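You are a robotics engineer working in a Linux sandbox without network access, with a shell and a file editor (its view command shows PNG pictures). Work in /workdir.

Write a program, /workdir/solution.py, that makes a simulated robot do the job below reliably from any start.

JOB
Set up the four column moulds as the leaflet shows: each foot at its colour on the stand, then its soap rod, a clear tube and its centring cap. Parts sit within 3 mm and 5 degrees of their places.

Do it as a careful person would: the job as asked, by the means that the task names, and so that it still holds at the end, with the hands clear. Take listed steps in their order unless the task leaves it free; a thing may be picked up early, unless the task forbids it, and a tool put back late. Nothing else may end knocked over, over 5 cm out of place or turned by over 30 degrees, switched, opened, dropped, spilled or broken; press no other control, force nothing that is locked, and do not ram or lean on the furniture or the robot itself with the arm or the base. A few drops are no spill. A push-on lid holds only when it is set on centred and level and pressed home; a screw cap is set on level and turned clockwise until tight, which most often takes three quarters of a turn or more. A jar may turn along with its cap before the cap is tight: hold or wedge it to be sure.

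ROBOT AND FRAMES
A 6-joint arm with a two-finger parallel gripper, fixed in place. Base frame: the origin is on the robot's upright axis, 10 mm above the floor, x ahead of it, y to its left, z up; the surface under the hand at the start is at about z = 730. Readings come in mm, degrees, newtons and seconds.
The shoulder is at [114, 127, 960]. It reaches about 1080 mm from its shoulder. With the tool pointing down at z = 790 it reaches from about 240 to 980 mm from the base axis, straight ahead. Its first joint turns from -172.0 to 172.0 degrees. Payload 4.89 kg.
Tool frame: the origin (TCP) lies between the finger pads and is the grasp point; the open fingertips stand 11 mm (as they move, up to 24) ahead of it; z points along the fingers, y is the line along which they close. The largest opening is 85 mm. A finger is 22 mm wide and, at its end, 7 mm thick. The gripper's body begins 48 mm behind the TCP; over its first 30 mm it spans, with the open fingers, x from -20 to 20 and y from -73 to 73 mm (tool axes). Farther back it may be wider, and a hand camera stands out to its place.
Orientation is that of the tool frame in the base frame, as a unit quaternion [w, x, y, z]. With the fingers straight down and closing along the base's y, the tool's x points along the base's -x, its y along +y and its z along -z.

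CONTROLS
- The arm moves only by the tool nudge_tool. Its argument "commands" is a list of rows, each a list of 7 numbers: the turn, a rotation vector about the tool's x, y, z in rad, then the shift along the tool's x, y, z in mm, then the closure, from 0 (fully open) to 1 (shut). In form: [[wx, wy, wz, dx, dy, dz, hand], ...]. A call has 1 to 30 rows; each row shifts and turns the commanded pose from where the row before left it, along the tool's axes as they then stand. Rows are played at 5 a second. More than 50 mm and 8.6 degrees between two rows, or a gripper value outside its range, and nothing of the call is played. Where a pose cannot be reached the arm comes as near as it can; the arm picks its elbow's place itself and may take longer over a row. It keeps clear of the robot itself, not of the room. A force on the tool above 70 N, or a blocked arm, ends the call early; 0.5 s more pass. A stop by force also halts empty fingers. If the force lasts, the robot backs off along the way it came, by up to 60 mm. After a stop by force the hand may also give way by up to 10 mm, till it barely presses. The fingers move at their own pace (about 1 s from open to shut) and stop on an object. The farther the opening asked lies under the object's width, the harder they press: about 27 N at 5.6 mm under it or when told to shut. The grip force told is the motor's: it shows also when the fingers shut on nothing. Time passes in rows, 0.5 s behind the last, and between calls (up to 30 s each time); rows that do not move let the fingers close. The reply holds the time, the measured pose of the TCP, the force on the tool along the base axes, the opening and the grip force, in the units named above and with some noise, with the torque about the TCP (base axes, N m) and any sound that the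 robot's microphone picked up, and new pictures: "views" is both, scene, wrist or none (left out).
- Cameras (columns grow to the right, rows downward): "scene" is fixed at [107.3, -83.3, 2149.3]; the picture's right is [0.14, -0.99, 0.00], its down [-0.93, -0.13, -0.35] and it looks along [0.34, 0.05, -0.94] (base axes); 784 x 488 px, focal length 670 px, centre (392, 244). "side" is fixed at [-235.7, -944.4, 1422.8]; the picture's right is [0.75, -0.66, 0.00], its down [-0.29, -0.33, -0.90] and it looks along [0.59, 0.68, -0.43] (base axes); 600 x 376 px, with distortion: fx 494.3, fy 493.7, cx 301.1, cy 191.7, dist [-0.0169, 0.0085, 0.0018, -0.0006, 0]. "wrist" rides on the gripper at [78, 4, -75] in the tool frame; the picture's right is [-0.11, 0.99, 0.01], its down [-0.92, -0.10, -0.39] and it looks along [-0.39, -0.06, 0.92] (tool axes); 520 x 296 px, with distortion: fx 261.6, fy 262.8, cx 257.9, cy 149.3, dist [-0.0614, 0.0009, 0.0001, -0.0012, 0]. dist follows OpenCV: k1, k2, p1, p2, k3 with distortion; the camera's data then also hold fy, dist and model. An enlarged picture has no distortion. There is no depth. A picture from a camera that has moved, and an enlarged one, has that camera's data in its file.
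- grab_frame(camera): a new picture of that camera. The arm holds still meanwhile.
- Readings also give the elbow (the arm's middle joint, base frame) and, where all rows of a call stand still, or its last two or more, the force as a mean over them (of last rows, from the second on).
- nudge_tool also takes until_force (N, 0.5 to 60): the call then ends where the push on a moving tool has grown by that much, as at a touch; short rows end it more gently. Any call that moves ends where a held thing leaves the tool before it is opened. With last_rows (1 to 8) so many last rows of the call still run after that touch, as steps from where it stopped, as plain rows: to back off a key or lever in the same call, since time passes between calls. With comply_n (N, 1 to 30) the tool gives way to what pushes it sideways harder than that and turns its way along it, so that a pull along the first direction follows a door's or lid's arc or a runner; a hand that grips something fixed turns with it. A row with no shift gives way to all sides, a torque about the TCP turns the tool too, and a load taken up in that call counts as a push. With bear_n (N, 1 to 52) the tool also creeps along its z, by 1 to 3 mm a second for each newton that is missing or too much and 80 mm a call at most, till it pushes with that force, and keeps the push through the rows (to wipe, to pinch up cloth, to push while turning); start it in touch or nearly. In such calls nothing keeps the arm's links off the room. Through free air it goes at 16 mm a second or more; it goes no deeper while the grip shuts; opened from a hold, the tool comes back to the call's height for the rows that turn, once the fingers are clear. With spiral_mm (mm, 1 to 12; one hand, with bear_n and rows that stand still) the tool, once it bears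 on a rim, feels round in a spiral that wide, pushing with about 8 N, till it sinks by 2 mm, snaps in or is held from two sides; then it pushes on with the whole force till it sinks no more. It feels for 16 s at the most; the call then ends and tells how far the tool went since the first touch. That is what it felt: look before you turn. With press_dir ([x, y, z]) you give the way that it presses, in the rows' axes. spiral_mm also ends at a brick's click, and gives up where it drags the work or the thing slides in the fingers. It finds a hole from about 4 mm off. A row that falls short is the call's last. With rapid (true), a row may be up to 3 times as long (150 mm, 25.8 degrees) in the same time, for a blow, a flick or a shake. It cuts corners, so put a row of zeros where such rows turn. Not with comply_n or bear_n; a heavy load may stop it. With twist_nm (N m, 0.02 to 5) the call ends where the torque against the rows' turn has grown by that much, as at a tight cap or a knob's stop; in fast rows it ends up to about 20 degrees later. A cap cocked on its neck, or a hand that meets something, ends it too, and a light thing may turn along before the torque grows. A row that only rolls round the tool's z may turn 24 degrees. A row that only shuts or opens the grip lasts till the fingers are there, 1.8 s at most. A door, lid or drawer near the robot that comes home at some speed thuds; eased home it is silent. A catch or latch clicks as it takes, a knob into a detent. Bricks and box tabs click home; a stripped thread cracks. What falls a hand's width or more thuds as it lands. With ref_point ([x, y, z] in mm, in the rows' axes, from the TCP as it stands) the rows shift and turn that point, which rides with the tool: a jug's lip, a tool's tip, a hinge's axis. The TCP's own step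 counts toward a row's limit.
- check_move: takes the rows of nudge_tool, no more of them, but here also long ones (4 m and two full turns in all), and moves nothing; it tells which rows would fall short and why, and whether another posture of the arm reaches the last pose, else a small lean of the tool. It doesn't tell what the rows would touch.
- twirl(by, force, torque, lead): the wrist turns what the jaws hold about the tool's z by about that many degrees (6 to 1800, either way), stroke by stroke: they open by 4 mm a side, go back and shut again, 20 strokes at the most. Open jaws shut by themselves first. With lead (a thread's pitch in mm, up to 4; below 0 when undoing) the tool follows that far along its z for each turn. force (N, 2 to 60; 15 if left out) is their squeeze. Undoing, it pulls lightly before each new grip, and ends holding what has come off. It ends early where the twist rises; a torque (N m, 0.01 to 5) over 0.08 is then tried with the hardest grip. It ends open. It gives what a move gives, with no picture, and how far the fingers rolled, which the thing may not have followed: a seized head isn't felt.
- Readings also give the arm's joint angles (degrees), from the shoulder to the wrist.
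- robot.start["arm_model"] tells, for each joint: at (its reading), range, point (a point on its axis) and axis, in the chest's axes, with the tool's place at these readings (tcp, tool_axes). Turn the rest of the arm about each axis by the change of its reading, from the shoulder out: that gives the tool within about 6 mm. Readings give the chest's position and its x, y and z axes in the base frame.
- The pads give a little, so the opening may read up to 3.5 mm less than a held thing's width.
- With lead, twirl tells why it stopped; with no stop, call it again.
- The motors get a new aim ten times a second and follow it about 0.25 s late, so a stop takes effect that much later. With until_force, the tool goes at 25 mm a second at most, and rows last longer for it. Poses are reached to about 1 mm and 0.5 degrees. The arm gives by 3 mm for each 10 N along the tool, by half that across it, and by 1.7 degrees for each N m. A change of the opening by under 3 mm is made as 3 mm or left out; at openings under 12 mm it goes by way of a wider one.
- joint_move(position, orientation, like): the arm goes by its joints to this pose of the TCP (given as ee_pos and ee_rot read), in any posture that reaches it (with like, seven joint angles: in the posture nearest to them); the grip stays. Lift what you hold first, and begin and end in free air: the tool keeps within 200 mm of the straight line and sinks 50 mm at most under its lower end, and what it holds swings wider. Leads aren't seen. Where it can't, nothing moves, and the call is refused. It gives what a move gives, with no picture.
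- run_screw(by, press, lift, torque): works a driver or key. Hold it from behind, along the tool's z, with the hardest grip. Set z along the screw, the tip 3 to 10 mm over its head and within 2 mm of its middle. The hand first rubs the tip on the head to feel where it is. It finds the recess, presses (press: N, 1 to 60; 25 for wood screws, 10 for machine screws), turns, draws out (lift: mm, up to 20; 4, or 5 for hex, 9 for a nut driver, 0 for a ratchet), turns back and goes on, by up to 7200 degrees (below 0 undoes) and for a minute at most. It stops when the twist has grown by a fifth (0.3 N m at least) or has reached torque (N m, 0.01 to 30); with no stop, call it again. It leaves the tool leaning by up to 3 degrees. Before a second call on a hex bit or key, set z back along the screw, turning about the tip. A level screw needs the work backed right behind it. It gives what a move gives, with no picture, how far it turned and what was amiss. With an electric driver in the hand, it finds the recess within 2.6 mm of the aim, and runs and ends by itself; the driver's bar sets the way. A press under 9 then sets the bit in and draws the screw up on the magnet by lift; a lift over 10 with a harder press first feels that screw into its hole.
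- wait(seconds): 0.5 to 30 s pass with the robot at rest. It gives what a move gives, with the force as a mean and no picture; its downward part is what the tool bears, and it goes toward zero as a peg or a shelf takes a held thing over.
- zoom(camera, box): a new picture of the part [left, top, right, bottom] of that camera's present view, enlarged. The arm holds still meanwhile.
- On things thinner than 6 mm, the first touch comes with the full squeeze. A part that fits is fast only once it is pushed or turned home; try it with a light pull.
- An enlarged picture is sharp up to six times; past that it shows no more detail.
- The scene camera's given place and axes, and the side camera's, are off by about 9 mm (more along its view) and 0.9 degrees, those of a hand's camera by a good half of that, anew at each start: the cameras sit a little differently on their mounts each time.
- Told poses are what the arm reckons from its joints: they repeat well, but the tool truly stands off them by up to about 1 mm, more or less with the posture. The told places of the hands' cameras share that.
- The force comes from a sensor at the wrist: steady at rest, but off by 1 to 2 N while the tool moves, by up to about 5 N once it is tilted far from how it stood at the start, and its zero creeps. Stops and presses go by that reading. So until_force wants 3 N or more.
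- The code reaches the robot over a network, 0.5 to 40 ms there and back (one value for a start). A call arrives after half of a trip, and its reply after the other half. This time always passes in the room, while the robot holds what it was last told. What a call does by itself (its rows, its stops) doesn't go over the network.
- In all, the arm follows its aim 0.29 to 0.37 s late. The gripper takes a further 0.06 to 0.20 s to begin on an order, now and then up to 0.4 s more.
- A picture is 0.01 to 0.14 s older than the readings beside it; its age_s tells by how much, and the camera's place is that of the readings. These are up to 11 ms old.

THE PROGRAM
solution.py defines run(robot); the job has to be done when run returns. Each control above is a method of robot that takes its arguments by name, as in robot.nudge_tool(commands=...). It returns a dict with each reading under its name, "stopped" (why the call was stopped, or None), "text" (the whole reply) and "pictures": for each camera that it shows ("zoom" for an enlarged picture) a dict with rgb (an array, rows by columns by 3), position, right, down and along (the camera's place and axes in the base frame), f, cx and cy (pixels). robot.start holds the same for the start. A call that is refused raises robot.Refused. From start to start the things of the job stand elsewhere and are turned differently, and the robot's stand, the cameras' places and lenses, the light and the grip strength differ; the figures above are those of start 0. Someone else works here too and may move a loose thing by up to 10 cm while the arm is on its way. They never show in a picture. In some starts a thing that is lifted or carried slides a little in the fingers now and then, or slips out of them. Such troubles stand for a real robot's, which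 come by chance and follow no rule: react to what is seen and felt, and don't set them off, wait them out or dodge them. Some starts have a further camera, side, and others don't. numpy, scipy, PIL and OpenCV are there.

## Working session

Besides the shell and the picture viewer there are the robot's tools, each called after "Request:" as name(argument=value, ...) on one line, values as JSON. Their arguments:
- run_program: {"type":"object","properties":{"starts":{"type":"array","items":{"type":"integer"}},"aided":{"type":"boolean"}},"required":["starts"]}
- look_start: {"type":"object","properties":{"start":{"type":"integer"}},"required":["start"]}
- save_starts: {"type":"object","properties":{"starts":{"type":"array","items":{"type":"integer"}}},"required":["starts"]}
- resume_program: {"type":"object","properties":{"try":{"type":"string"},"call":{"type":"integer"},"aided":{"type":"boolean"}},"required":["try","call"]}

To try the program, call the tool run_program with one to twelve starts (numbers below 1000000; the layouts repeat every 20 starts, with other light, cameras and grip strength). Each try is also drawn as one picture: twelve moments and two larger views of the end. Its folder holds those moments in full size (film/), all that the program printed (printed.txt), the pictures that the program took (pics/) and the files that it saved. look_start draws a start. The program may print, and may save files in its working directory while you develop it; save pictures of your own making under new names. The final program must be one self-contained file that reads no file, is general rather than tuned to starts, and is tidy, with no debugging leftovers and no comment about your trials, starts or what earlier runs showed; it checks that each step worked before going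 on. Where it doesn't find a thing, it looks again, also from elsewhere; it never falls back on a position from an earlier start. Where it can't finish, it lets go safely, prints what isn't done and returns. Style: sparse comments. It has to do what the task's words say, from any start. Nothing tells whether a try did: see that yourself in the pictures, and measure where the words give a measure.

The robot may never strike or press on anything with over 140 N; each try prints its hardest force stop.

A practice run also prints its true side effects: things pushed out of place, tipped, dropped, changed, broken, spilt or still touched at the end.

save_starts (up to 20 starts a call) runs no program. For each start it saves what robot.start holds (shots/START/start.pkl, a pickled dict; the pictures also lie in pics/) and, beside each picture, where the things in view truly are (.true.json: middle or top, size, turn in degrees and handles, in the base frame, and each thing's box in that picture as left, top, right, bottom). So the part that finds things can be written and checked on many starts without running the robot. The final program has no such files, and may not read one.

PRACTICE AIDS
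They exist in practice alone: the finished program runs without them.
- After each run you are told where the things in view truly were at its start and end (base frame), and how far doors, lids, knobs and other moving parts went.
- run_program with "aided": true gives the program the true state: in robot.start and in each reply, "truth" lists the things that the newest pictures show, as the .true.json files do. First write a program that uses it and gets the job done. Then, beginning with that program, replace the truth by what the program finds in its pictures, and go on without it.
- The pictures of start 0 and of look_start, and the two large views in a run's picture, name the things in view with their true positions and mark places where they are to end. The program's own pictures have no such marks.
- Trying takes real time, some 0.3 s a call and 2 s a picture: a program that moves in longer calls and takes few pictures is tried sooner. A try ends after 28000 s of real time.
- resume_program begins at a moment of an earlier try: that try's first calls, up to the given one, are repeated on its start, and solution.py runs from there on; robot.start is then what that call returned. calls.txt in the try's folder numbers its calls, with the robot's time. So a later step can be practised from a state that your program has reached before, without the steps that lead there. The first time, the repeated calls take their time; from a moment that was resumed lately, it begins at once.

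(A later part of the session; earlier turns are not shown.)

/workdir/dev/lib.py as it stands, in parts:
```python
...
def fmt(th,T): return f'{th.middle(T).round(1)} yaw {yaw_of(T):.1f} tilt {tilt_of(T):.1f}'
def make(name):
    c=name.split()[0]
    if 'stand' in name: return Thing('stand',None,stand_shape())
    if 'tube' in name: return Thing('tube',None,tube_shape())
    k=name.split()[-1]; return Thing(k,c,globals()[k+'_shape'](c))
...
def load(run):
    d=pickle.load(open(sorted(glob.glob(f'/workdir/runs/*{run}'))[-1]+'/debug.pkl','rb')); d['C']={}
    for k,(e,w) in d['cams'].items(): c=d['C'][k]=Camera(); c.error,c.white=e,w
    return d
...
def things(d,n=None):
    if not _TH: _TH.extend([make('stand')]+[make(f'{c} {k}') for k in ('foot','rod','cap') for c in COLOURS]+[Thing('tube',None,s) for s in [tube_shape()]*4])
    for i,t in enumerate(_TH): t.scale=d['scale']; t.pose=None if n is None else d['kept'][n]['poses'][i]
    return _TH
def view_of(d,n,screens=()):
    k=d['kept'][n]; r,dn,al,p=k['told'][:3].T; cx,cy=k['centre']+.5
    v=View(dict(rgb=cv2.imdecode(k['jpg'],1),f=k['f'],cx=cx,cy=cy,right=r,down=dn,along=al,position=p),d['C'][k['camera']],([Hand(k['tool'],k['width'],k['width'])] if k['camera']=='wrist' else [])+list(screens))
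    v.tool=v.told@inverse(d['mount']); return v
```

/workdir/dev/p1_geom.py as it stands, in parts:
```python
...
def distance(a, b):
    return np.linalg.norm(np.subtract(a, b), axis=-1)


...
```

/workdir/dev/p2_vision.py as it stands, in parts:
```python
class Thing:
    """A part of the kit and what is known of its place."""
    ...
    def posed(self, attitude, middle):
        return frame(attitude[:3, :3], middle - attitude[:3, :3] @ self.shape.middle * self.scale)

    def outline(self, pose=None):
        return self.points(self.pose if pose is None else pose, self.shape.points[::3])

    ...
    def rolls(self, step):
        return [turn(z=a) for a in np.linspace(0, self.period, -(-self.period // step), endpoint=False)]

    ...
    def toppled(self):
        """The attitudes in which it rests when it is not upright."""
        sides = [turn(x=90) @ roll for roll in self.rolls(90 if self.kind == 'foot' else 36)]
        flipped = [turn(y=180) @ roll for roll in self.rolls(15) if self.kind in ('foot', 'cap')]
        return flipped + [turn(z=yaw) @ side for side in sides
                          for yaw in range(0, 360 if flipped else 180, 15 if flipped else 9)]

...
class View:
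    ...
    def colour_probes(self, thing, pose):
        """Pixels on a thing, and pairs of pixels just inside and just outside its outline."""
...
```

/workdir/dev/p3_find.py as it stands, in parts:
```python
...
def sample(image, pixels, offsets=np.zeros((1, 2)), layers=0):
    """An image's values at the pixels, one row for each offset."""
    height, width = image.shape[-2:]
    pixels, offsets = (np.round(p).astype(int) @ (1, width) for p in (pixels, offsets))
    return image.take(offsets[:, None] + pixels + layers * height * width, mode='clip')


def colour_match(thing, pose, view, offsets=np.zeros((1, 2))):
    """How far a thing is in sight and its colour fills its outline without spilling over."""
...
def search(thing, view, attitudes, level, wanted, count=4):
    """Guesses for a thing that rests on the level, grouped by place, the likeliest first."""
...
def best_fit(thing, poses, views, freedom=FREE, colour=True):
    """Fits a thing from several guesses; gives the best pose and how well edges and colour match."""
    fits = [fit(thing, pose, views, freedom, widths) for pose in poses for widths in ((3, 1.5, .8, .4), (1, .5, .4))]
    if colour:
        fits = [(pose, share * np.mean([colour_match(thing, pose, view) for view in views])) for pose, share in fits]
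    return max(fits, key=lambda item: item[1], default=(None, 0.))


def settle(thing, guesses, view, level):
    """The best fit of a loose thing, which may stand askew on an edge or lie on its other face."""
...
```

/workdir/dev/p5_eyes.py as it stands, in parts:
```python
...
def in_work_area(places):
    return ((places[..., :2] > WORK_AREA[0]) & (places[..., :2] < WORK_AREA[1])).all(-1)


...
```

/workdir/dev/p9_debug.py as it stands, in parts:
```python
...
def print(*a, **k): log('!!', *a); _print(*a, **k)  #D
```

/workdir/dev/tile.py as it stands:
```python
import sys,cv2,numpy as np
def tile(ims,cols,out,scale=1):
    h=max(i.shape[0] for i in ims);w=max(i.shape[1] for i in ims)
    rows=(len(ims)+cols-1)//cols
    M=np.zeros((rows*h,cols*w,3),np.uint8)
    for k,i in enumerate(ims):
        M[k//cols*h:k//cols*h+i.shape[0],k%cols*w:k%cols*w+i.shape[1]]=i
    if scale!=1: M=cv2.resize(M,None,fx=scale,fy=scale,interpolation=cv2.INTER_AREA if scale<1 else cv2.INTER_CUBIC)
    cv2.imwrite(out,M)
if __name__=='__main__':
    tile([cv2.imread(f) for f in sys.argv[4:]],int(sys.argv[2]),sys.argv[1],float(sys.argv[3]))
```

```bash
cd /workdir/dev; cat > t21.py <<'E'
from lib import *
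rows=pickle.load(open('tuberows.pkl','rb')); D={}
tube=make('tube'); out=[]
for run,kind,sc,n,tilt,mid,yaw in rows:
    if run not in D: D={run:load(run)}
    d=D[run]; tube.scale=d['scale']
    if run=='011_start0' and n>200: continue
    T=things(d,n); 
    me=min([t for t in T[13:] if t.pose is not None],key=lambda t:distance(t.middle(),mid))
    v=view_of(d,n,[t for t in T if t.pose is not None and t is not me])
    true=tilt<20
    if true:
        g=[me.pose, me.posed(np.eye(4),mid)]+[me.posed(np.eye(4),np.r_[mid[:2]+o,d['table']+(8+45)*d['scale']]) for o in ((0,0),(2,0),(-2,0),(0,2),(0,-2))]
        pose,e=best_fit(me,g,[v],colour=False)
    else:
        middle, level = me.middle(), max(me.outline()[:, 2].min(), d['table'])
        groups = search(me, v, [me.pose], level, lambda places: distance(places, middle) < 20, 8)
        pose,e=best_fit(me,sum(groups[:1],[me.pose]),[v],colour=False)
    c=colour_match(me,pose,v)[0]
    pr=v.colour_probes(me,pose)
    red, blue, light = (sample(tint, pr[1])[0] - sample(tint, pr[2])[0] for tint in v.tints)
    out.append((run,n,true,kind,pose,e,c,red,blue,light))
    print(run,n,kind,true,f'{sc:.2f} edge {e:.2f} cue {c:.2f}',me.middle(pose)-mid,'med',np.median([red,blue,light],axis=1))
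pickle.dump(out,open('tubefits.pkl','wb'))
E
python3 t21.py | awk '{print}' | sort -k5,5 -k8,8 | cut -c1-140 | grep -v confirm | awk '$0 ~ /False/ || $0 ~ /edge 0.[0-4]/ || $0 ~ /cue 0.[0-6]/'
```

```text
011_start5 124 hover True 0.06 edge 0.49 cue 0.13 [ 0.42 -0.12 -0.16] med [ 0.1  -0.09  0.18]
011_start0 74 hover True 0.19 edge 0.46 cue 0.25 [ 0.45  0.15 -0.67] med [ 0.01 -0.05  0.05]
011_start6 91 hover True 0.19 edge 0.56 cue 0.25 [ 0.3  -0.19 -0.07] med [ 0.02 -0.04  0.07]
011_start4 74 hover True 0.23 edge 0.54 cue 0.38 [-0.1   0.09  0.29] med [ 0.01 -0.04  0.04]
011_start1 102 hover True 0.24 edge 0.49 cue 0.55 [ 0.33 -0.04 -0.29] med [ 0.02 -0.03 -0.04]
011_start4 99 hover True 0.31 edge 0.57 cue 0.55 [-0.01  0.15  0.06] med [-0.   -0.03 -0.05]
011_start5 118 inspect tube False 0.06 edge 0.10 cue 0.44 [-8.03  0.91 -9.46] med [0.   0.   0.01]
011_start0 161 inspect tube False 0.06 edge 0.13 cue 0.38 [9.42 8.   3.53] med [ 0.   -0.   -0.01]
011_start0 79 inspect tube False 0.07 edge 0.13 cue 0.47 [17.69 -1.3   7.2 ] med [ 0.   -0.   -0.01]
011_start6 104 inspect tube False 0.07 edge 0.13 cue 0.51 [-0.02  0.08 -0.11] med [0.   0.   0.02]
011_start0 108 inspect tube False 0.09 edge 0.14 cue 0.59 [1.27 1.3  4.28] med [-0.    0.   -0.15]
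011_start0 172 inspect tube False 0.10 edge 0.14 cue 0.76 [ 0.12 -0.01  0.47] med [-0.   -0.   -0.07]
011_start0 183 inspect tube False 0.08 edge 0.14 cue 0.55 [-0.45 -0.24  0.56] med [ 0.   -0.01 -0.01]
011_start0 119 inspect tube False 0.07 edge 0.15 cue 0.21 [6.63 4.52 3.94] med [ 0.    0.   -0.01]
011_start0 168 inspect tube False 0.04 edge 0.16 cue 0.17 [1.39 1.52 6.12] med [-0.   -0.    0.01]
011_start0 184 inspect tube False 0.09 edge 0.16 cue 0.34 [0.15 0.24 0.58] med [-0. -0. -0.]
011_start5 85 inspect tube False 0.05 edge 0.16 cue 0.30 [20.04 13.02  0.03] med [-0.    0.01 -0.  ]
011_start0 114 inspect tube False 0.07 edge 0.17 cue 0.21 [ 4.98 -0.78 -9.07] med [-0.  0. -0.]
011_start0 133 inspect tube False 0.12 edge 0.17 cue 0.59 [ 3.1   2.97 21.5 ] med [-0.    0.01  0.  ]
011_start0 140 inspect tube False 0.06 edge 0.17 cue 0.30 [14.14 -1.87  9.  ] med [ 0.    0.   -0.01]
011_start0 97 inspect tube False 0.07 edge 0.17 cue 0.25 [10.34  5.24  1.56] med [ 0.   -0.   -0.01]
011_start5 121 inspect tube False 0.12 edge 0.17 cue 0.51 [ 17.65   1.96 -19.14] med [-0. -0. -0.]
011_start5 89 inspect tube False 0.11 edge 0.17 cue 0.51 [ -0.25 -16.28 -13.88] med [-0. -0.  0.]
011_start0 153 inspect tube False 0.11 edge 0.19 cue 0.59 [ 4.62 23.38 -2.84] med [ 0.    0.01 -0.11]
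011_start0 171 inspect tube False 0.10 edge 0.19 cue 0.42 [14.78 -3.02 14.48] med [ 0.   -0.   -0.04]
011_start0 148 inspect tube False 0.16 edge 0.20 cue 0.59 [ 0.42 -0.08  2.29] med [-0.01 -0.   -0.01]
011_start0 190 inspect tube False 0.07 edge 0.20 cue 0.17 [ 5.52 -1.54 25.72] med [ 0.   -0.01  0.  ]
011_start0 197 inspect tube False 0.17 edge 0.20 cue 0.83 [ 0.56 -0.5   5.46] med [-0.01  0.02 -0.  ]
011_start5 111 inspect tube False 0.07 edge 0.20 cue 0.30 [-1.01  0.02 -3.23] med [-0.    0.    0.01]
011_start5 86 inspect tube False 0.08 edge 0.20 cue 0.34 [-0.03 -0.06  0.07] med [ 0.   -0.    0.01]
011_start6 83 inspect tube False 0.09 edge 0.20 cue 0.38 [  4.27 -10.51 -22.27] med [-0.01  0.01 -0.05]
011_start0 130 inspect tube False 0.09 edge 0.21 cue 0.42 [0.4  0.12 1.36] med [ 0. -0. -0.]
011_start0 132 inspect tube False 0.12 edge 0.21 cue 0.39 [-26.28  -6.09 -19.06] med [-0.01  0.    0.03]
011_start4 81 inspect tube False 0.03 edge 0.21 cue 0.00 [  7.83  26.73 -15.82] med [ 0.01 -0.01 -0.02]
011_start0 110 inspect tube False 0.09 edge 0.22 cue 0.17 [ 7.64 20.95 12.37] med [-0.    0.    0.05]
011_start0 111 inspect tube False 0.09 edge 0.22 cue 0.38 [ 0.09 -0.02  0.36] med [-0.   -0.    0.03]
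011_start0 127 inspect tube False 0.10 edge 0.22 cue 0.51 [-1.05  0.11 -4.63] med [-0.01 -0.01  0.04]
011_start0 174 inspect tube False 0.10 edge 0.22 cue 0.25 [-0.1  -0.54 -7.04] med [-0. -0.  0.]
011_start0 107 inspect tube False 0.15 edge 0.23 cue 0.51 [-0.11 -0.05 -0.95] med [-0.    0.   -0.01]
011_start0 129 inspect tube False 0.16 edge 0.23 cue 0.76 [-0.92 -0.64 -1.92] med [ 0.   -0.   -0.02]
011_start0 150 inspect tube False 0.17 edge 0.23 cue 0.55 [-1.03 -2.89 -7.  ] med [-0.    0.   -0.01]
011_start0 175 inspect tube False 0.11 edge 0.23 cue 0.38 [ -5.71   2.25 -12.81] med [-0.   -0.    0.01]
011_start0 193 inspect tube False 0.18 edge 0.23 cue 0.51 [-0.76 -3.58 -7.78] med [-0.01  0.   -0.  ]
011_start5 117 inspect tube False 0.12 edge 0.23 cue 0.51 [-0.    0.05  0.47] med [ 0.    0.   -0.08]
011_start6 86 inspect tube False 0.14 edge 0.23 cue 0.64 [ 0.95 -0.35  4.13] med [ 0.   0.  -0.2]
011_start0 141 inspect tube False 0.18 edge 0.24 cue 0.59 [  0.62 -19.83  -2.78] med [-0.    0.   -0.07]
011_start0 169 inspect tube False 0.11 edge 0.24 cue 0.39 [-21.49  -7.04   4.14] med [-0.01  0.    0.08]
011_start0 196 inspect tube False 0.11 edge 0.24 cue 0.39 [ -2.06 -11.36   1.86] med [-0.03 -0.    0.08]
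011_start0 80 inspect tube False 0.14 edge 0.24 cue 0.64 [33.38  0.18 11.28] med [-0.   -0.   -0.05]
011_start6 103 inspect tube False 0.10 edge 0.24 cue 0.13 [-4.26 -2.24 10.1 ] med [-0.04  0.01  0.3 ]
011_start0 105 inspect tube False 0.11 edge 0.25 cue 0.51 [-0.02  0.01  0.9 ] med [-0.   -0.01 -0.01]
011_start0 120 inspect tube False 0.17 edge 0.25 cue 0.64 [ 0.01 -0.16  0.01] med [-0.    0.   -0.05]
011_start0 126 inspect tube False 0.09 edge 0.25 cue 0.42 [ 0.13 -0.36  0.82] med [-0.01 -0.    0.  ]
011_start0 162 inspect tube False 0.19 edge 0.25 cue 0.72 [-0.41 10.5  -1.44] med [-0.01  0.01 -0.08]
011_start0 191 inspect tube False 0.11 edge 0.25 cue 0.43 [-23.04   6.87 -14.65] med [-0.01 -0.01  0.04]
011_start0 98 inspect tube False 0.18 edge 0.25 cue 0.72 [0.03 0.48 1.76] med [-0.    0.01 -0.07]
011_start5 110 inspect tube False 0.14 edge 0.25 cue 0.42 [0.18 0.58 2.03] med [ 0. -0.  0.]
011_start5 120 inspect tube False 0.13 edge 0.25 cue 0.42 [-31.28  10.77 -16.5 ] med [ 0.    0.   -0.01]
011_start5 88 inspect tube False 0.12 edge 0.26 cue 0.42 [-29.68  10.3   -8.6 ] med [ 0.  0. -0.]
011_start0 104 inspect tube False 0.12 edge 0.27 cue 0.42 [-0.52  0.25 -2.49] med [ 0. -0. -0.]
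011_start0 147 inspect tube False 0.12 edge 0.27 cue 0.51 [ 0.44 -0.07  1.86] med [-0.01 -0.    0.  ]
011_start5 129 inspect tube False 0.08 edge 0.27 cue 0.21 [ 2.8  -1.29 11.94] med [ 0. -0.  0.]
011_start5 83 inspect tube False 0.00 edge 0.28 cue 0.51 [ 1.86 -0.22  8.59] med [-0. -0.  0.]
011_start0 194 inspect tube False 0.00 edge 0.29 cue 0.68 [ 0.52 -0.12  3.1 ] med [-0.    0.01 -0.3 ]
011_start6 97 inspect tube False 0.12 edge 0.30 cue 0.34 [17.33  1.04  5.56] med [ 0. -0. -0.]
011_start0 152 inspect tube False 0.35 edge 0.32 cue 0.53 [-3.89  0.85 -5.09] med [-0.01  0.   -0.  ]
011_start0 115 inspect tube False 0.23 edge 0.37 cue 0.47 [18.76 -2.55 10.17] med [-0.01  0.    0.06]
011_start6 87 inspect tube False 0.18 edge 0.39 cue 0.47 [0.65 0.02 1.97] med [-0.    0.   -0.05]
011_start1 107 inspect tube True 0.33 edge 0.48 cue 0.59 [-0.01  0.02  0.01] med [ 0.02 -0.03 -0.03]
011_start5 130 inspect tube True 0.38 edge 0.48 cue 0.64 [ 0.04  0.03 -0.04] med [-0.    0.01 -0.01]
011_start0 77 inspect tube True 0.15 edge 0.49 cue 0.25 [1.36 0.82 5.66] med [ 0.08 -0.1   0.12]
011_start1 101 inspect tube True 0.49 edge 0.49 cue 1.00 [ 0.05 -0.   -0.03] med [-0.02 -0.01 -0.13]
011_start1 110 inspect tube True 0.49 edge 0.49 cue 1.00 [0.01 0.02 0.01] med [-0.02 -0.02 -0.14]
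011_start5 127 inspect tube True 0.09 edge 0.49 cue 0.13 [2.15 0.87 1.57] med [ 0.06 -0.06  0.12]
011_start5 108 inspect tube True 0.11 edge 0.50 cue 0.13 [ 2.01 -0.04 -1.55] med [ 0.05 -0.05  0.12]
011_start0 177 inspect tube True 0.30 edge 0.51 cue 0.59 [-0.02  0.03  0.06] med [-0.02 -0.02 -0.05]
011_start1 105 inspect tube True 0.07 edge 0.51 cue 0.08 [ 9.48 16.78  3.28] med [ 0.07 -0.07  0.04]
011_start0 135 inspect tube True 0.28 edge 0.52 cue 0.59 [-0.  -0.  -0.1] med [-0.02 -0.02 -0.02]
011_start0 155 inspect tube True 0.29 edge 0.52 cue 0.51 [ 0.34 -1.55 -0.74] med [-0.02 -0.02 -0.04]
011_start0 179 inspect tube True 0.29 edge 0.52 cue 0.47 [ 0.04 -0.03 -0.05] med [-0.03 -0.03 -0.02]
011_start0 199 inspect tube True 0.31 edge 0.52 cue 0.59 [-0.04 -0.02 -0.06] med [-0.02 -0.02 -0.04]
011_start0 157 inspect tube True 0.31 edge 0.53 cue 0.55 [ 0.02  0.03 -0.  ] med [-0.03 -0.02 -0.03]
011_start0 166 inspect tube True 0.14 edge 0.54 cue 0.13 [-0.05 -0.01  0.01] med [ 0.01 -0.03  0.01]
011_start0 102 inspect tube True 0.16 edge 0.55 cue 0.25 [0.67 1.42 1.11] med [ 0.01 -0.04  0.02]
011_start0 124 inspect tube True 0.21 edge 0.55 cue 0.25 [-2.06  3.44  8.98] med [ 0.02 -0.04  0.02]
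011_start0 145 inspect tube True 0.18 edge 0.55 cue 0.42 [-2.5  -1.62  0.78] med [ 0.   -0.04  0.02]
011_start0 188 inspect tube True 0.20 edge 0.55 cue 0.13 [-0.03 -0.01  0.02] med [ 0.01 -0.04  0.03]
011_start3 84 inspect tube True 0.35 edge 0.55 cue 0.64 [ 0.01 -0.01 -0.  ] med [-0.01 -0.   -0.14]
011_start3 86 inspect tube True 0.37 edge 0.55 cue 0.64 [ 0.01 -0.02  0.01] med [-0.01 -0.01 -0.17]
011_start0 92 inspect tube True 0.26 edge 0.56 cue 0.34 [-0.02  0.    0.02] med [-0.   -0.03  0.  ]
011_start0 181 inspect tube True 0.07 edge 0.57 cue 0.00 [ 1.28 -0.75  0.84] med [ 0.04 -0.06  0.09]
011_start3 73 inspect tube True 0.29 edge 0.57 cue 0.51 [-0.    0.01 -0.06] med [ 0.   -0.01 -0.12]
011_start3 75 inspect tube True 0.43 edge 0.57 cue 0.59 [ 0.05 -0.03 -0.06] med [ 0.   -0.01 -0.12]
011_start4 76 inspect tube True 0.31 edge 0.57 cue 0.55 [-0.07 -0.06  0.18] med [ 0.01 -0.03 -0.02]
011_start4 78 inspect tube True 0.22 edge 0.57 cue 0.38 [ 0.04 -0.02  0.02] med [ 0.02 -0.05  0.  ]
011_start5 76 inspect tube True 0.08 edge 0.57 cue 0.04 [-7.94 -8.26 -1.61] med [ 0.04 -0.05  0.02]
011_start5 78 inspect tube True 0.15 edge 0.57 cue 0.04 [-0.17 -4.44 -0.8 ] med [ 0.03 -0.03 -0.03]
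011_start0 117 inspect tube True 0.08 edge 0.58 cue 0.00 [ 0.94 -4.42  5.66] med [ 0.04 -0.06  0.08]
011_start0 138 inspect tube True 0.07 edge 0.58 cue 0.00 [-14.53 -10.36   6.77] med [ 0.04 -0.06  0.09]
011_start0 159 inspect tube True 0.11 edge 0.58 cue 0.00 [0.27 0.31 3.1 ] med [ 0.04 -0.06  0.09]
011_start0 95 inspect tube True 0.09 edge 0.58 cue 0.00 [2.49 1.15 4.74] med [ 0.04 -0.05  0.1 ]
011_start5 73 inspect tube True 0.08 edge 0.58 cue 0.00 [-0.78  1.05  1.78] med [ 0.05 -0.04  0.02]
011_start4 80 inspect tube True 0.27 edge 0.59 cue 0.42 [ 0.04  0.01 -0.01] med [ 0.   -0.03 -0.02]
011_start6 73 inspect tube True 0.33 edge 0.59 cue 0.47 [0.03 0.02 0.07] med [ 0.   -0.03 -0.01]
011_start6 77 inspect tube True 0.14 edge 0.59 cue 0.13 [ 2.19 -1.38 -0.39] med [ 0.04 -0.04  0.01]
011_start5 91 inspect tube True 0.45 edge 0.60 cue 0.68 [-0.   -0.03  0.07] med [ 0.   -0.01 -0.08]
011_start6 75 inspect tube True 0.28 edge 0.60 cue 0.42 [0.03 0.02 0.05] med [ 0.   -0.02 -0.01]
011_start6 79 inspect tube True 0.28 edge 0.60 cue 0.42 [-0.01  0.01 -0.02] med [ 0.01 -0.03  0.03]
011_start6 94 inspect tube True 0.15 edge 0.60 cue 0.25 [-0.06 -0.03 -0.01] med [ 0.04 -0.05  0.02]
011_start6 96 inspect tube True 0.23 edge 0.60 cue 0.38 [-0.02  0.05  0.02] med [ 0.02 -0.03  0.02]
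```

```bash
cd /workdir/dev; cat > t22.py <<'E'
from lib import *
out=pickle.load(open('tubefits.pkl','rb'))
def cueA(red,blue,light): return (red + light / 3 < -.015) & (blue < .25) & (light > -.75)
def cueB(red,blue,light): return cueA(red,blue,light)|((blue<-.015)&(blue>-.3)&(light>blue*2))
def cueC(red,blue,light): return (red+blue<-.015)&(abs(blue)<.3)&(abs(light)<.75)
def cueD(red,blue,light): return ((red+blue<-.015)|((blue<-.015)&(light>blue)))&(abs(blue)<.4)&(abs(light)<.75)
def cueE(red,blue,light): return (((red<-.012)&(light<-.02))|((blue<-.015)&(light>2*blue)))&(abs(blue)<.4)&(abs(light)<.75)
for c in (cueA,cueB,cueC,cueD,cueE):
    for true in (True,False):
        v=np.array([min(1,1.4*c(*o[7:]).sum()/(len(o[7])+1)) for o in out if o[2]==true]); e=np.array([o[5] for o in out if o[2]==true])
        print(c.__name__,true,np.percentile(v,[0,2,10,50,90,100]),'soft',np.percentile(e*(.4+.6*v),[0,2,10,50,90,100]))
E
python3 t22.py
```

```text
cueA True [0.   0.   0.13 0.72 1.   1.  ] soft [0.23 0.23 0.25 0.48 0.59 0.67]
cueA False [0.   0.14 0.21 0.44 0.64 0.83] soft [0.07 0.08 0.09 0.14 0.2  0.27]
cueB True [0.64 0.76 0.86 1.   1.   1.  ] soft [0.45 0.47 0.49 0.56 0.6  0.67]
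cueB False [0.21 0.22 0.31 0.55 0.72 0.85] soft [0.07 0.09 0.1  0.16 0.22 0.28]
cueC True [0.04 0.08 0.27 0.74 1.   1.  ] soft [0.23 0.25 0.33 0.48 0.57 0.67]
cueC False [0.   0.08 0.13 0.22 0.38 0.51] soft [0.05 0.06 0.08 0.12 0.15 0.22]
cueD True [0.04 0.32 0.51 0.99 1.   1.  ] soft [0.25 0.35 0.41 0.51 0.58 0.67]
cueD False [0.08 0.09 0.17 0.25 0.38 0.51] soft [0.05 0.07 0.08 0.13 0.16 0.23]
cueE True [0.34 0.38 0.64 1.   1.   1.  ] soft [0.34 0.37 0.44 0.52 0.58 0.67]
cueE False [0.04 0.05 0.13 0.25 0.35 0.55] soft [0.06 0.06 0.08 0.12 0.16 0.22]
```

```bash
cd /workdir/dev; ls; ls ../runs/011_start0 ../shots | head -40; cat t12.py | head -40
```

```text
base0.py
build.sh
cal0.py
cal8.pkl
d8.pkl
e8.pkl
ed.py
fit8.pkl
hand0.py
lib.py
p1_geom.py
p2_vision.py
p3_find.py
p4_arm.py
p5_eyes.py
p6_job.py
p9_debug.py
rect0.py
sh.py
sv
t1.py
t10.py
t11.py
t12.py
t2.py
t20.py
t21.py
t22.py
t3.py
t4.py
t5.py
t6.py
t7.py
t8.py
t9.py
tile.py
tubefits.pkl
tuberows.pkl
../runs/011_start0:
calls.txt
debug.pkl
film
film.png
log.txt
pics
printed.txt
solution.py

../shots:
0
1
10
11
12
13
14
15
16
17
18
19
2
3
4
5
6
7
8
9
from lib import *
ims=[];OUT=[]
for run in sys.argv[2:]:
    d=load(run); n=n0=[i for i,k in enumerate(d['kept']) if k['camera']=='scene'][0]; T=things(d,n0+1); tube=Thing('tube',None,T[13].shape); tube.scale=d['scale']
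    v=view_of(d,n); tk=KDTree([t.middle()[:2] for t in T[:16]]); R=[]
    C=search(tube,v,tube.toppled(),d['table']+5,lambda p:in_work_area(p)&(tk.query(p[:,:2])[0]>35),18)
    while C:
        g=[c for c in C if distance(tube.middle(c),tube.middle(C[0]))<30]; C=[c for c in C if distance(tube.middle(c),tube.middle(g[0]))>=30]
        R.append(settle(tube,g,v,d['table']))
    for P,s in sorted(R,key=lambda r:-r[1])[:3]:
        im=draw(v,[(tube,P)],1.4,(260,260)); cv2.putText(im,f'{s:.2f} z{tube.middle(P)[2]-d["table"]:.0f} t{tilt_of(P):.0f}',(5,20),0,.7,(0,0,255),2); ims.append(im)
tile(ims,3,sys.argv[1])
```

```bash
cd /workdir/dev; cat > t23.py <<'E'
import lib
from lib import *
def cueA(red,blue,light): return (red + light / 3 < -.015) & (blue < .25) & (light > -.75)
def cueB(red,blue,light): return cueA(red,blue,light)|((blue<-.015)&(blue>-.3)&(light>blue*2))
def cueE(red,blue,light): return (((red<-.012)&(light<-.02))|((blue<-.015)&(light>2*blue)))&(abs(blue)<.4)&(abs(light)<.75)
def cueF(red,blue,light): return ((np.maximum(red,light)<-.005)|((blue<-.015)&(light>2*blue)))&(abs(blue)<.3)&(abs(light)<.75)
def cue(c,thing,pose,view,offsets=np.zeros((1,2))):
    probes = view.colour_probes(thing, pose)
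    return np.minimum(1,1.4*c(*(sample(tint, probes[1], offsets) - sample(tint, probes[2], offsets) for tint in view.tints)).sum(1)/(len(probes[1])+1))
lib.colour_match=lambda *a:.4+.6*cue(cueF,*a)
out=pickle.load(open('tubefits.pkl','rb'))
for true in (True,False):
    v=np.array([min(1,1.4*cueF(*o[7:]).sum()/(len(o[7])+1)) for o in out if o[2]==true]); e=np.array([o[5] for o in out if o[2]==true])
    print(true,np.percentile(v,[0,2,10,50,90,100]),'soft',np.percentile(e*(.4+.6*v),[0,2,10,50,90,100]))
for run in sys.argv[1:]:
    d=load(run); n=[i for i,k in enumerate(d['kept']) if k['camera']=='scene'][0]; T=things(d,n+1); tube=Thing('tube',None,T[13].shape); tube.scale=d['scale']
    v=view_of(d,n); tk=KDTree(np.vstack([t.outline()[:,:2] for t in T[:13] if t.pose is not None]))
    print(run)
    for att in (tube.rolls(15),tube.toppled()):
      for rep in range(2 if len(att)==1 else 1):
        R=[settle(tube,g,v,d['table']) for g in search(tube,v,att,d['table']+5,lambda p:in_work_area(p)&(tk.query(p[:,:2])[0]>20))]
        for P,s in R:
            if s>.17: print(f'   {s:.2f} edge {best_fit(tube,[P],[v],(.2,)*6,False)[1]:.2f}',[round(cue(c,tube,P,v)[0],2) for c in (cueB,cueE,cueF)],fmt(tube,P))
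        tk=KDTree(np.vstack([tk.data]+[tube.outline(P)[:,:2] for P,s in R if s>.4]))
E
(python3 t23.py 011_start0 011_start1 011_start3 011_start4 011_start5 011_start6 > o1.txt &  python3 t23.py 009_start2 009_start8 010_start10 010_start13 010_start16 010_start18 > o2.txt; wait); cat o1.txt o2.txt | sed 's/np.float64//g'
```

```text
True [0.38 0.39 0.61 1.   1.   1.  ] soft [0.35 0.37 0.44 0.53 0.59 0.67]
False [0.04 0.13 0.13 0.3  0.46 0.64] soft [0.06 0.06 0.08 0.13 0.17 0.27]
011_start0
   0.46 edge 0.46 [(1.0), (1.0), (1.0)] [ 493.1 -388.4  775.2] yaw 4.2 tilt 1.5
   0.56 edge 0.56 [(1.0), (0.89), (1.0)] [ 557.4 -380.8  769.4] yaw -5.0 tilt 1.7
   0.49 edge 0.56 [(1.0), (0.76), (0.81)] [ 680.5 -347.3  774.9] yaw 1.2 tilt 1.8
   0.41 edge 0.41 [(1.0), (1.0), (1.0)] [ 749.2 -336.9  775.1] yaw 0.6 tilt 1.8
   0.20 edge 0.22 [(0.93), (0.76), (0.89)] [ 518.  -403.5  768.9] yaw -0.1 tilt 10.0
   0.46 edge 0.46 [(1.0), (1.0), (1.0)] [ 493.5 -388.7  774.2] yaw -0.4 tilt 1.6
   0.41 edge 0.41 [(1.0), (1.0), (1.0)] [ 748.8 -336.8  775.7] yaw 4.3 tilt 1.7
   0.56 edge 0.56 [(1.0), (1.0), (1.0)] [ 557.4 -380.9  769.3] yaw -2.1 tilt 1.7
   0.22 edge 0.24 [(0.85), (0.89), (0.81)] [ 667.4 -192.9  759.4] yaw 178.9 tilt 88.6
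   0.21 edge 0.24 [(0.76), (0.76), (0.76)] [ 619.8 -184.3  763.5] yaw 179.8 tilt 88.3
   0.24 edge 0.27 [(0.89), (0.85), (0.85)] [ 902.2 -120.9  756.9] yaw -4.6 tilt 88.7
011_start1
   0.61 edge 0.61 [(1.0), (1.0), (1.0)] [ 552.2 -478.9  781.1] yaw -0.7 tilt 0.5
   0.54 edge 0.54 [(1.0), (1.0), (1.0)] [ 473.4 -508.   778. ] yaw -0.7 tilt 0.6
   0.58 edge 0.57 [(1.0), (1.0), (1.0)] [ 652.9 -482.4  781.1] yaw 1.4 tilt 0.4
   0.55 edge 0.55 [(1.0), (1.0), (1.0)] [ 742.  -457.1  784.6] yaw 0.6 tilt 0.6
   0.61 edge 0.61 [(1.0), (1.0), (1.0)] [ 552.2 -478.9  781.1] yaw -0.7 tilt 0.5
   0.55 edge 0.55 [(1.0), (1.0), (1.0)] [ 742.  -457.1  784.6] yaw 0.6 tilt 0.6
   0.57 edge 0.57 [(1.0), (1.0), (1.0)] [ 652.9 -482.5  780.8] yaw 3.4 tilt 0.4
   0.54 edge 0.53 [(1.0), (1.0), (1.0)] [ 473.4 -508.   778. ] yaw -0.3 tilt 0.6
   0.27 edge 0.29 [(0.98), (0.59), (0.81)] [ 755.6 -210.   742.4] yaw 156.6 tilt 90.7
   0.29 edge 0.37 [(0.59), (0.38), (0.51)] [ 537.8 -122.2  805.2] yaw 82.7 tilt 87.4
   0.17 edge 0.20 [(0.59), (0.72), (0.76)] [585.2  78.4 773.3] yaw 81.2 tilt 89.1
   0.25 edge 0.29 [(0.85), (0.51), (0.72)] [ 685.3 -178.8  744.7] yaw 149.3 tilt 91.1
011_start3
   0.42 edge 0.42 [(1.0), (1.0), (1.0)] [ 716.3 -552.8  794.6] yaw 0.9 tilt 0.7
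   0.43 edge 0.43 [(1.0), (0.98), (1.0)] [ 625.  -507.1  789.5] yaw -1.9 tilt 0.4
   0.46 edge 0.46 [(1.0), (1.0), (1.0)] [ 519.  -550.1  791.2] yaw 3.4 tilt 11.8
   0.37 edge 0.39 [(1.0), (0.85), (0.93)] [ 764.  -506.   792.6] yaw 2.5 tilt 0.4
   0.42 edge 0.42 [(1.0), (1.0), (1.0)] [ 716.3 -552.8  794.6] yaw 0.9 tilt 0.7
   0.37 edge 0.39 [(1.0), (0.85), (0.93)] [ 764.  -506.   792.6] yaw 2.5 tilt 0.4
   0.43 edge 0.43 [(1.0), (0.98), (1.0)] [ 625.  -507.1  789.5] yaw -1.9 tilt 0.4
   0.30 edge 0.37 [(0.64), (0.64), (0.64)] [551.  299.4 769.2] yaw -177.2 tilt 82.0
   0.32 edge 0.32 [(1.0), (1.0), (1.0)] [ 949.5 -109.7  777.6] yaw 163.8 tilt 95.9
   0.17 edge 0.18 [(0.85), (0.98), (0.85)] [620.3  39.7 789. ] yaw 81.7 tilt 92.4
   0.23 edge 0.30 [(0.72), (0.47), (0.59)] [ 770.9 -483.9  783.3] yaw 115.6 tilt 88.9
   0.29 edge 0.32 [(0.89), (0.89), (0.89)] [686.7 293.8 793.3] yaw -170.0 tilt 82.0
011_start4
   0.60 edge 0.59 [(1.0), (1.0), (1.0)] [ 860.9 -396.9  774.2] yaw 2.0 tilt 0.7
   0.65 edge 0.65 [(1.0), (0.89), (1.0)] [ 512.5 -351.4  781.7] yaw -2.7 tilt 0.9
   0.60 edge 0.59 [(1.0), (1.0), (1.0)] [ 439.9 -375.2  783.4] yaw 5.7 tilt 0.9
   0.59 edge 0.65 [(1.0), (0.68), (0.85)] [ 585.7 -357.1  780.4] yaw 0.1 tilt 0.9
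   0.60 edge 0.59 [(1.0), (1.0), (1.0)] [ 439.9 -375.2  783.4] yaw 5.7 tilt 0.9
   0.59 edge 0.65 [(1.0), (0.64), (0.85)] [ 585.7 -357.1  780.4] yaw 0.7 tilt 0.9
   0.25 edge 0.26 [(0.93), (0.89), (0.93)] [ 857.4 -396.1  765.5] yaw 79.1 tilt 76.1
   0.28 edge 0.39 [(0.93), (0.21), (0.51)] [ 716.8 -151.9  788.4] yaw 176.5 tilt 79.4
   0.24 edge 0.31 [(0.72), (0.55), (0.59)] [ 504.5 -264.5  766.9] yaw 83.3 tilt 81.9
   0.19 edge 0.24 [(0.72), (0.38), (0.64)] [275.7 306.7 760.1] yaw 93.2 tilt 93.7
011_start5
   0.46 edge 0.55 [(1.0), (0.72), (0.72)] [ 598.3 -353.9  787. ] yaw 2.8 tilt 1.0
   0.59 edge 0.59 [(1.0), (0.89), (1.0)] [ 439.4 -386.6  791.7] yaw 1.6 tilt 1.0
   0.51 edge 0.52 [(1.0), (1.0), (0.98)] [ 359.9 -366.2  790.2] yaw -1.3 tilt 1.1
   0.40 edge 0.59 [(1.0), (0.21), (0.47)] [ 478.2 -320.1  790.2] yaw -1.4 tilt 1.1
   0.20 edge 0.23 [(0.98), (0.42), (0.81)] [406.3  46.8 789.6] yaw 0.8 tilt 11.0
   0.59 edge 0.59 [(1.0), (0.89), (1.0)] [ 439.4 -386.6  791.7] yaw 1.6 tilt 1.0
   0.20 edge 0.23 [(0.98), (0.42), (0.81)] [406.3  46.8 789.6] yaw 0.8 tilt 11.0
   0.19 edge 0.26 [(0.89), (0.17), (0.55)] [451.9  -6.3 800.3] yaw 4.0 tilt 6.9
   0.19 edge 0.26 [(1.0), (0.13), (0.59)] [496.  -59.3 826.7] yaw -1.2 tilt 5.9
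   0.28 edge 0.33 [(0.72), (0.72), (0.72)] [ 332.4 -589.4  787. ] yaw 80.2 tilt 92.7
   0.18 edge 0.20 [(0.85), (0.85), (0.81)] [775.7 -93.1 762.2] yaw 164.4 tilt 89.6
   0.21 edge 0.26 [(0.68), (0.68), (0.68)] [905.7 -15.2 773.1] yaw -3.7 tilt 92.8
   0.25 edge 0.28 [(0.85), (0.85), (0.85)] [949.3 -11.2 783.3] yaw 14.1 tilt 93.2
   0.24 edge 0.26 [(0.89), (0.89), (0.89)] [ 849.4 -103.   780.2] yaw 166.8 tilt 89.4
011_start6
   0.63 edge 0.66 [(1.0), (0.72), (0.93)] [ 415.2 -313.9  795. ] yaw 0.8 tilt 0.3
   0.58 edge 0.58 [(1.0), (1.0), (1.0)] [ 712.3 -336.6  789.1] yaw -1.3 tilt 0.1
   0.57 edge 0.57 [(1.0), (1.0), (1.0)] [ 494.4 -371.1  795. ] yaw -0.3 tilt 0.2
   0.56 edge 0.56 [(1.0), (1.0), (1.0)] [ 333.5 -316.8  794.5] yaw 2.3 tilt 0.2
   0.18 edge 0.25 [(0.68), (0.17), (0.51)] [429.3 125.  801. ] yaw 5.2 tilt 8.4
   0.63 edge 0.66 [(1.0), (0.72), (0.93)] [ 415.2 -313.9  795. ] yaw 0.8 tilt 0.3
   0.57 edge 0.57 [(1.0), (1.0), (1.0)] [ 494.4 -371.1  795. ] yaw -0.3 tilt 0.2
   0.58 edge 0.58 [(1.0), (1.0), (1.0)] [ 712.3 -336.6  789. ] yaw -1.3 tilt 0.1
   0.56 edge 0.55 [(1.0), (1.0), (1.0)] [ 333.5 -316.8  794.5] yaw 1.7 tilt 0.2
   0.18 edge 0.25 [(0.68), (0.17), (0.51)] [429.3 125.  801. ] yaw 5.2 tilt 8.4
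   0.25 edge 0.29 [(0.76), (0.76), (0.76)] [ 311.  -562.7  778. ] yaw 89.0 tilt 94.5
   0.21 edge 0.28 [(0.55), (0.51), (0.55)] [ 365.5 -260.7  778.9] yaw 79.9 tilt 87.9
   0.30 edge 0.42 [(0.59), (0.04), (0.51)] [425.9 117.  851.9] yaw 30.1 tilt 95.7
True [0.38 0.39 0.61 1.   1.   1.  ] soft [0.35 0.37 0.44 0.53 0.59 0.67]
False [0.04 0.13 0.13 0.3  0.46 0.64] soft [0.06 0.06 0.08 0.13 0.17 0.27]
009_start2
   0.60 edge 0.60 [(1.0), (1.0), (1.0)] [ 573.7 -392.4  782.5] yaw -0.9 tilt 0.4
   0.58 edge 0.58 [(1.0), (1.0), (1.0)] [ 498.8 -383.9  781.4] yaw -1.3 tilt 0.4
   0.49 edge 0.48 [(1.0), (1.0), (1.0)] [ 351.6 -431.9  778.6] yaw 2.4 tilt 0.5
   0.18 edge 0.22 [(0.7), (0.61), (0.7)] [943.6 120.1 776. ] yaw -7.7 tilt 3.0
   0.17 edge 0.21 [(0.64), (0.08), (0.72)] [598.2 -50.5 800.9] yaw -3.3 tilt 10.3
   0.60 edge 0.60 [(1.0), (1.0), (1.0)] [ 573.7 -392.4  782.5] yaw -0.9 tilt 0.4
   0.58 edge 0.58 [(1.0), (1.0), (1.0)] [ 498.9 -383.9  781.5] yaw -0.5 tilt 0.3
   0.49 edge 0.48 [(1.0), (1.0), (1.0)] [ 351.6 -431.9  778.6] yaw 2.4 tilt 0.5
   0.18 edge 0.22 [(0.7), (0.61), (0.7)] [943.6 120.1 776. ] yaw -7.7 tilt 3.0
   0.17 edge 0.21 [(0.64), (0.08), (0.72)] [598.2 -50.5 800.9] yaw -3.3 tilt 10.3
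   0.68 edge 0.68 [(1.0), (1.0), (1.0)] [ 721.5 -471.9  762.9] yaw 59.7 tilt 89.6
   0.24 edge 0.33 [(0.88), (0.41), (0.52)] [898.1 -30.7 752.1] yaw 63.0 tilt 89.0
   0.36 edge 0.47 [(0.88), (0.44), (0.61)] [939.   70.7 761.6] yaw 71.0 tilt 89.6
   0.20 edge 0.20 [(1.0), (0.93), (1.0)] [ 358.5 -426.6  779.2] yaw 139.0 tilt 94.7
   0.19 edge 0.19 [(0.98), (0.98), (0.98)] [ 322.1 -602.2  751.4] yaw 6.0 tilt 88.3
009_start8
   0.57 edge 0.56 [(1.0), (1.0), (1.0)] [ 581.9 -521.4  797.1] yaw -5.7 tilt 1.2
   0.58 edge 0.57 [(1.0), (1.0), (1.0)] [ 480.4 -507.2  790.7] yaw -0.1 tilt 0.9
   0.51 edge 0.51 [(1.0), (1.0), (1.0)] [ 314.6 -512.6  789.2] yaw -2.9 tilt 0.8
   0.53 edge 0.52 [(1.0), (1.0), (1.0)] [ 385.4 -498.9  790.6] yaw -5.3 tilt 1.0
   0.19 edge 0.24 [(0.68), (0.68), (0.68)] [ 318.6 -549.9  797.1] yaw 5.8 tilt 8.5
   0.57 edge 0.56 [(1.0), (1.0), (1.0)] [ 581.9 -521.4  797.1] yaw -5.7 tilt 1.2
   0.58 edge 0.57 [(1.0), (1.0), (1.0)] [ 480.4 -507.3  790.6] yaw -0.1 tilt 0.9
   0.53 edge 0.52 [(1.0), (1.0), (1.0)] [ 385.4 -498.9  790.6] yaw -5.3 tilt 1.0
   0.51 edge 0.51 [(1.0), (1.0), (1.0)] [ 314.6 -512.6  789.2] yaw -2.9 tilt 0.8
   0.19 edge 0.24 [(0.68), (0.68), (0.68)] [ 318.6 -549.9  797.1] yaw 5.8 tilt 8.5
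   0.22 edge 0.26 [(0.89), (0.89), (0.72)] [ 945.4 -167.1  777.7] yaw 165.6 tilt 95.4
   0.20 edge 0.28 [(0.76), (0.76), (0.51)] [ 897.5 -162.7  772.9] yaw -15.3 tilt 84.2
   0.27 edge 0.31 [(0.93), (0.93), (0.81)] [ 807.9 -152.3  784.8] yaw -175.3 tilt 95.6
   0.27 edge 0.29 [(0.89), (0.89), (0.89)] [469.8 -28.  799.8] yaw 167.5 tilt 90.8
   0.17 edge 0.23 [(0.72), (0.68), (0.59)] [ 789.6 -151.8  771.6] yaw 163.4 tilt 93.8
010_start10
   0.66 edge 0.66 [(1.0), (0.98), (1.0)] [ 616.1 -464.2  797.7] yaw -0.4 tilt 0.5
   0.64 edge 0.64 [(1.0), (1.0), (1.0)] [ 694.4 -458.3  796.1] yaw -1.1 tilt 0.6
   0.61 edge 0.61 [(1.0), (1.0), (1.0)] [ 547.  -481.   798.2] yaw -4.0 tilt 0.6
   0.60 edge 0.60 [(1.0), (1.0), (1.0)] [ 458.3 -465.9  797.9] yaw 1.1 tilt 0.6
   0.19 edge 0.20 [(1.0), (0.59), (0.93)] [ 644.6 -135.6  792. ] yaw -3.9 tilt 7.0
   0.64 edge 0.64 [(1.0), (1.0), (1.0)] [ 694.4 -458.3  796.1] yaw -1.0 tilt 0.6
   0.66 edge 0.66 [(1.0), (0.98), (1.0)] [ 616.1 -464.2  797.7] yaw -0.4 tilt 0.5
   0.61 edge 0.61 [(1.0), (1.0), (1.0)] [ 547.  -481.   798.2] yaw -4.0 tilt 0.6
   0.60 edge 0.60 [(1.0), (1.0), (1.0)] [ 458.3 -465.9  797.9] yaw 1.2 tilt 0.6
   0.19 edge 0.20 [(1.0), (0.59), (0.93)] [ 644.6 -135.6  792. ] yaw -3.9 tilt 7.0
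   0.31 edge 0.32 [(0.98), (0.93), (0.93)] [488.  400.9 819.2] yaw 87.2 tilt 94.6
   0.30 edge 0.31 [(0.93), (0.93), (0.93)] [648.2 405.5 784.9] yaw 73.7 tilt 87.0
   0.26 edge 0.27 [(0.93), (0.93), (0.93)] [552.7 410.1 796.8] yaw 84.6 tilt 91.0
   0.24 edge 0.29 [(0.72), (0.72), (0.72)] [728.5 -54.7 769.7] yaw -175.7 tilt 83.4
   0.27 edge 0.28 [(0.93), (0.93), (0.93)] [663.7 407.2 785.9] yaw 79.3 tilt 86.3
010_start13
   0.58 edge 0.58 [(1.0), (1.0), (1.0)] [ 749.6 -465.   795.5] yaw -0.3 tilt 0.3
   0.55 edge 0.55 [(1.0), (1.0), (1.0)] [ 590.  -498.8  800.6] yaw 2.2 tilt 0.3
   0.54 edge 0.54 [(1.0), (0.68), (0.98)] [ 485.4 -458.3  797.1] yaw 13.5 tilt 0.3
   0.51 edge 0.51 [(1.0), (0.85), (0.98)] [ 418.5 -484.5  798.5] yaw -3.1 tilt 0.2
   0.23 edge 0.24 [(1.0), (0.38), (0.93)] [520.3 -92.3 819.1] yaw -1.7 tilt 12.3
   0.58 edge 0.58 [(1.0), (1.0), (1.0)] [ 749.6 -465.   795.5] yaw -0.3 tilt 0.3
   0.55 edge 0.55 [(1.0), (1.0), (1.0)] [ 590.  -498.8  800.6] yaw 2.2 tilt 0.3
   0.51 edge 0.51 [(1.0), (0.89), (0.98)] [ 418.5 -484.5  798.6] yaw -3.2 tilt 0.2
   0.53 edge 0.54 [(1.0), (0.72), (0.93)] [ 485.4 -458.3  797.1] yaw -0.5 tilt 0.2
   0.23 edge 0.24 [(1.0), (0.38), (0.93)] [520.3 -92.3 819.1] yaw -1.7 tilt 12.3
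   0.23 edge 0.31 [(0.76), (0.51), (0.55)] [294.5 194.7 774.6] yaw 88.2 tilt 87.8
   0.24 edge 0.26 [(0.85), (0.85), (0.85)] [ 948.4 -321.8  782.2] yaw 162.2 tilt 89.8
   0.25 edge 0.27 [(0.89), (0.89), (0.89)] [ 896.8 -311.8  784.1] yaw 170.7 tilt 90.0
   0.21 edge 0.21 [(1.0), (0.93), (1.0)] [ 751.8 -466.2  773.2] yaw 57.5 tilt 86.7
   0.29 edge 0.32 [(0.89), (0.81), (0.81)] [291.7 225.6 780. ] yaw 77.8 tilt 88.3
010_start16
   0.53 edge 0.53 [(1.0), (1.0), (1.0)] [ 891.7 -420.1  773.3] yaw 3.2 tilt 0.4
   0.50 edge 0.51 [(1.0), (0.81), (0.98)] [ 538.3 -490.2  775. ] yaw -1.1 tilt 0.1
   0.36 edge 0.48 [(1.0), (0.47), (0.59)] [ 458.  -430.6  778.9] yaw 4.6 tilt 0.3
   0.41 edge 0.48 [(1.0), (0.72), (0.76)] [ 603.4 -501.7  778.3] yaw 2.7 tilt 0.3
   0.36 edge 0.48 [(1.0), (0.47), (0.59)] [ 458.  -430.6  778.9] yaw 4.6 tilt 0.3
   0.41 edge 0.48 [(1.0), (0.72), (0.76)] [ 603.2 -501.6  778.8] yaw 2.7 tilt 0.3
   0.18 edge 0.21 [(1.0), (0.55), (0.76)] [ 573.5 -101.9  778.7] yaw -3.2 tilt 13.0
   0.24 edge 0.31 [(1.0), (0.47), (0.6)] [959.1 254.8 747.8] yaw 173.9 tilt 88.3
   0.23 edge 0.24 [(1.0), (0.75), (0.86)] [ 260.1 -631.9  759.3] yaw 23.2 tilt 89.8
   0.29 edge 0.29 [(0.98), (0.98), (1.0)] [331.4 230.8 764.8] yaw 82.4 tilt 86.3
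   0.23 edge 0.26 [(0.81), (0.72), (0.72)] [ 685.3 -427.7  769.1] yaw 70.8 tilt 81.9
   0.26 edge 0.26 [(0.98), (0.98), (0.98)] [ 609.5 -398.2  762.9] yaw 75.5 tilt 88.3
010_start18
   0.55 edge 0.55 [(1.0), (0.89), (1.0)] [ 728.7 -319.3  789.6] yaw -3.0 tilt 0.7
   0.52 edge 0.52 [(1.0), (1.0), (1.0)] [ 538.5 -327.5  786.7] yaw -5.7 tilt 0.6
   0.58 edge 0.58 [(1.0), (0.81), (1.0)] [ 644.3 -307.3  791.3] yaw -5.2 tilt 0.7
   0.53 edge 0.53 [(1.0), (1.0), (1.0)] [ 627.2 -400.   788. ] yaw -1.9 tilt 10.1
   0.18 edge 0.20 [(0.98), (0.25), (0.72)] [625.1 -27.3 783.9] yaw -13.0 tilt 5.4
   0.58 edge 0.58 [(1.0), (0.81), (1.0)] [ 644.3 -307.3  791.3] yaw -5.2 tilt 0.7
   0.55 edge 0.55 [(1.0), (0.89), (1.0)] [ 728.8 -319.3  789.5] yaw -2.9 tilt 0.7
   0.18 edge 0.20 [(0.98), (0.25), (0.72)] [625.1 -27.3 783.9] yaw -13.0 tilt 5.4
   0.19 edge 0.19 [(1.0), (0.59), (0.98)] [700.1 -26.4 778.4] yaw -3.6 tilt 12.7
   0.29 edge 0.33 [(0.81), (0.81), (0.81)] [ 536.8 -598.1  779.5] yaw 82.9 tilt 90.3
   0.23 edge 0.26 [(0.81), (0.81), (0.81)] [554.1  62.9 770.9] yaw 87.9 tilt 91.6
   0.21 edge 0.21 [(1.0), (1.0), (1.0)] [678.6 130.8 772.8] yaw -7.0 tilt 90.8
   0.24 edge 0.25 [(0.93), (0.93), (0.98)] [794.4  78.7 772.9] yaw -0.6 tilt 88.2
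   0.21 edge 0.20 [(0.93), (0.93), (0.93)] [ 657.2 -239.6  756.4] yaw 84.5 tilt 86.8
```

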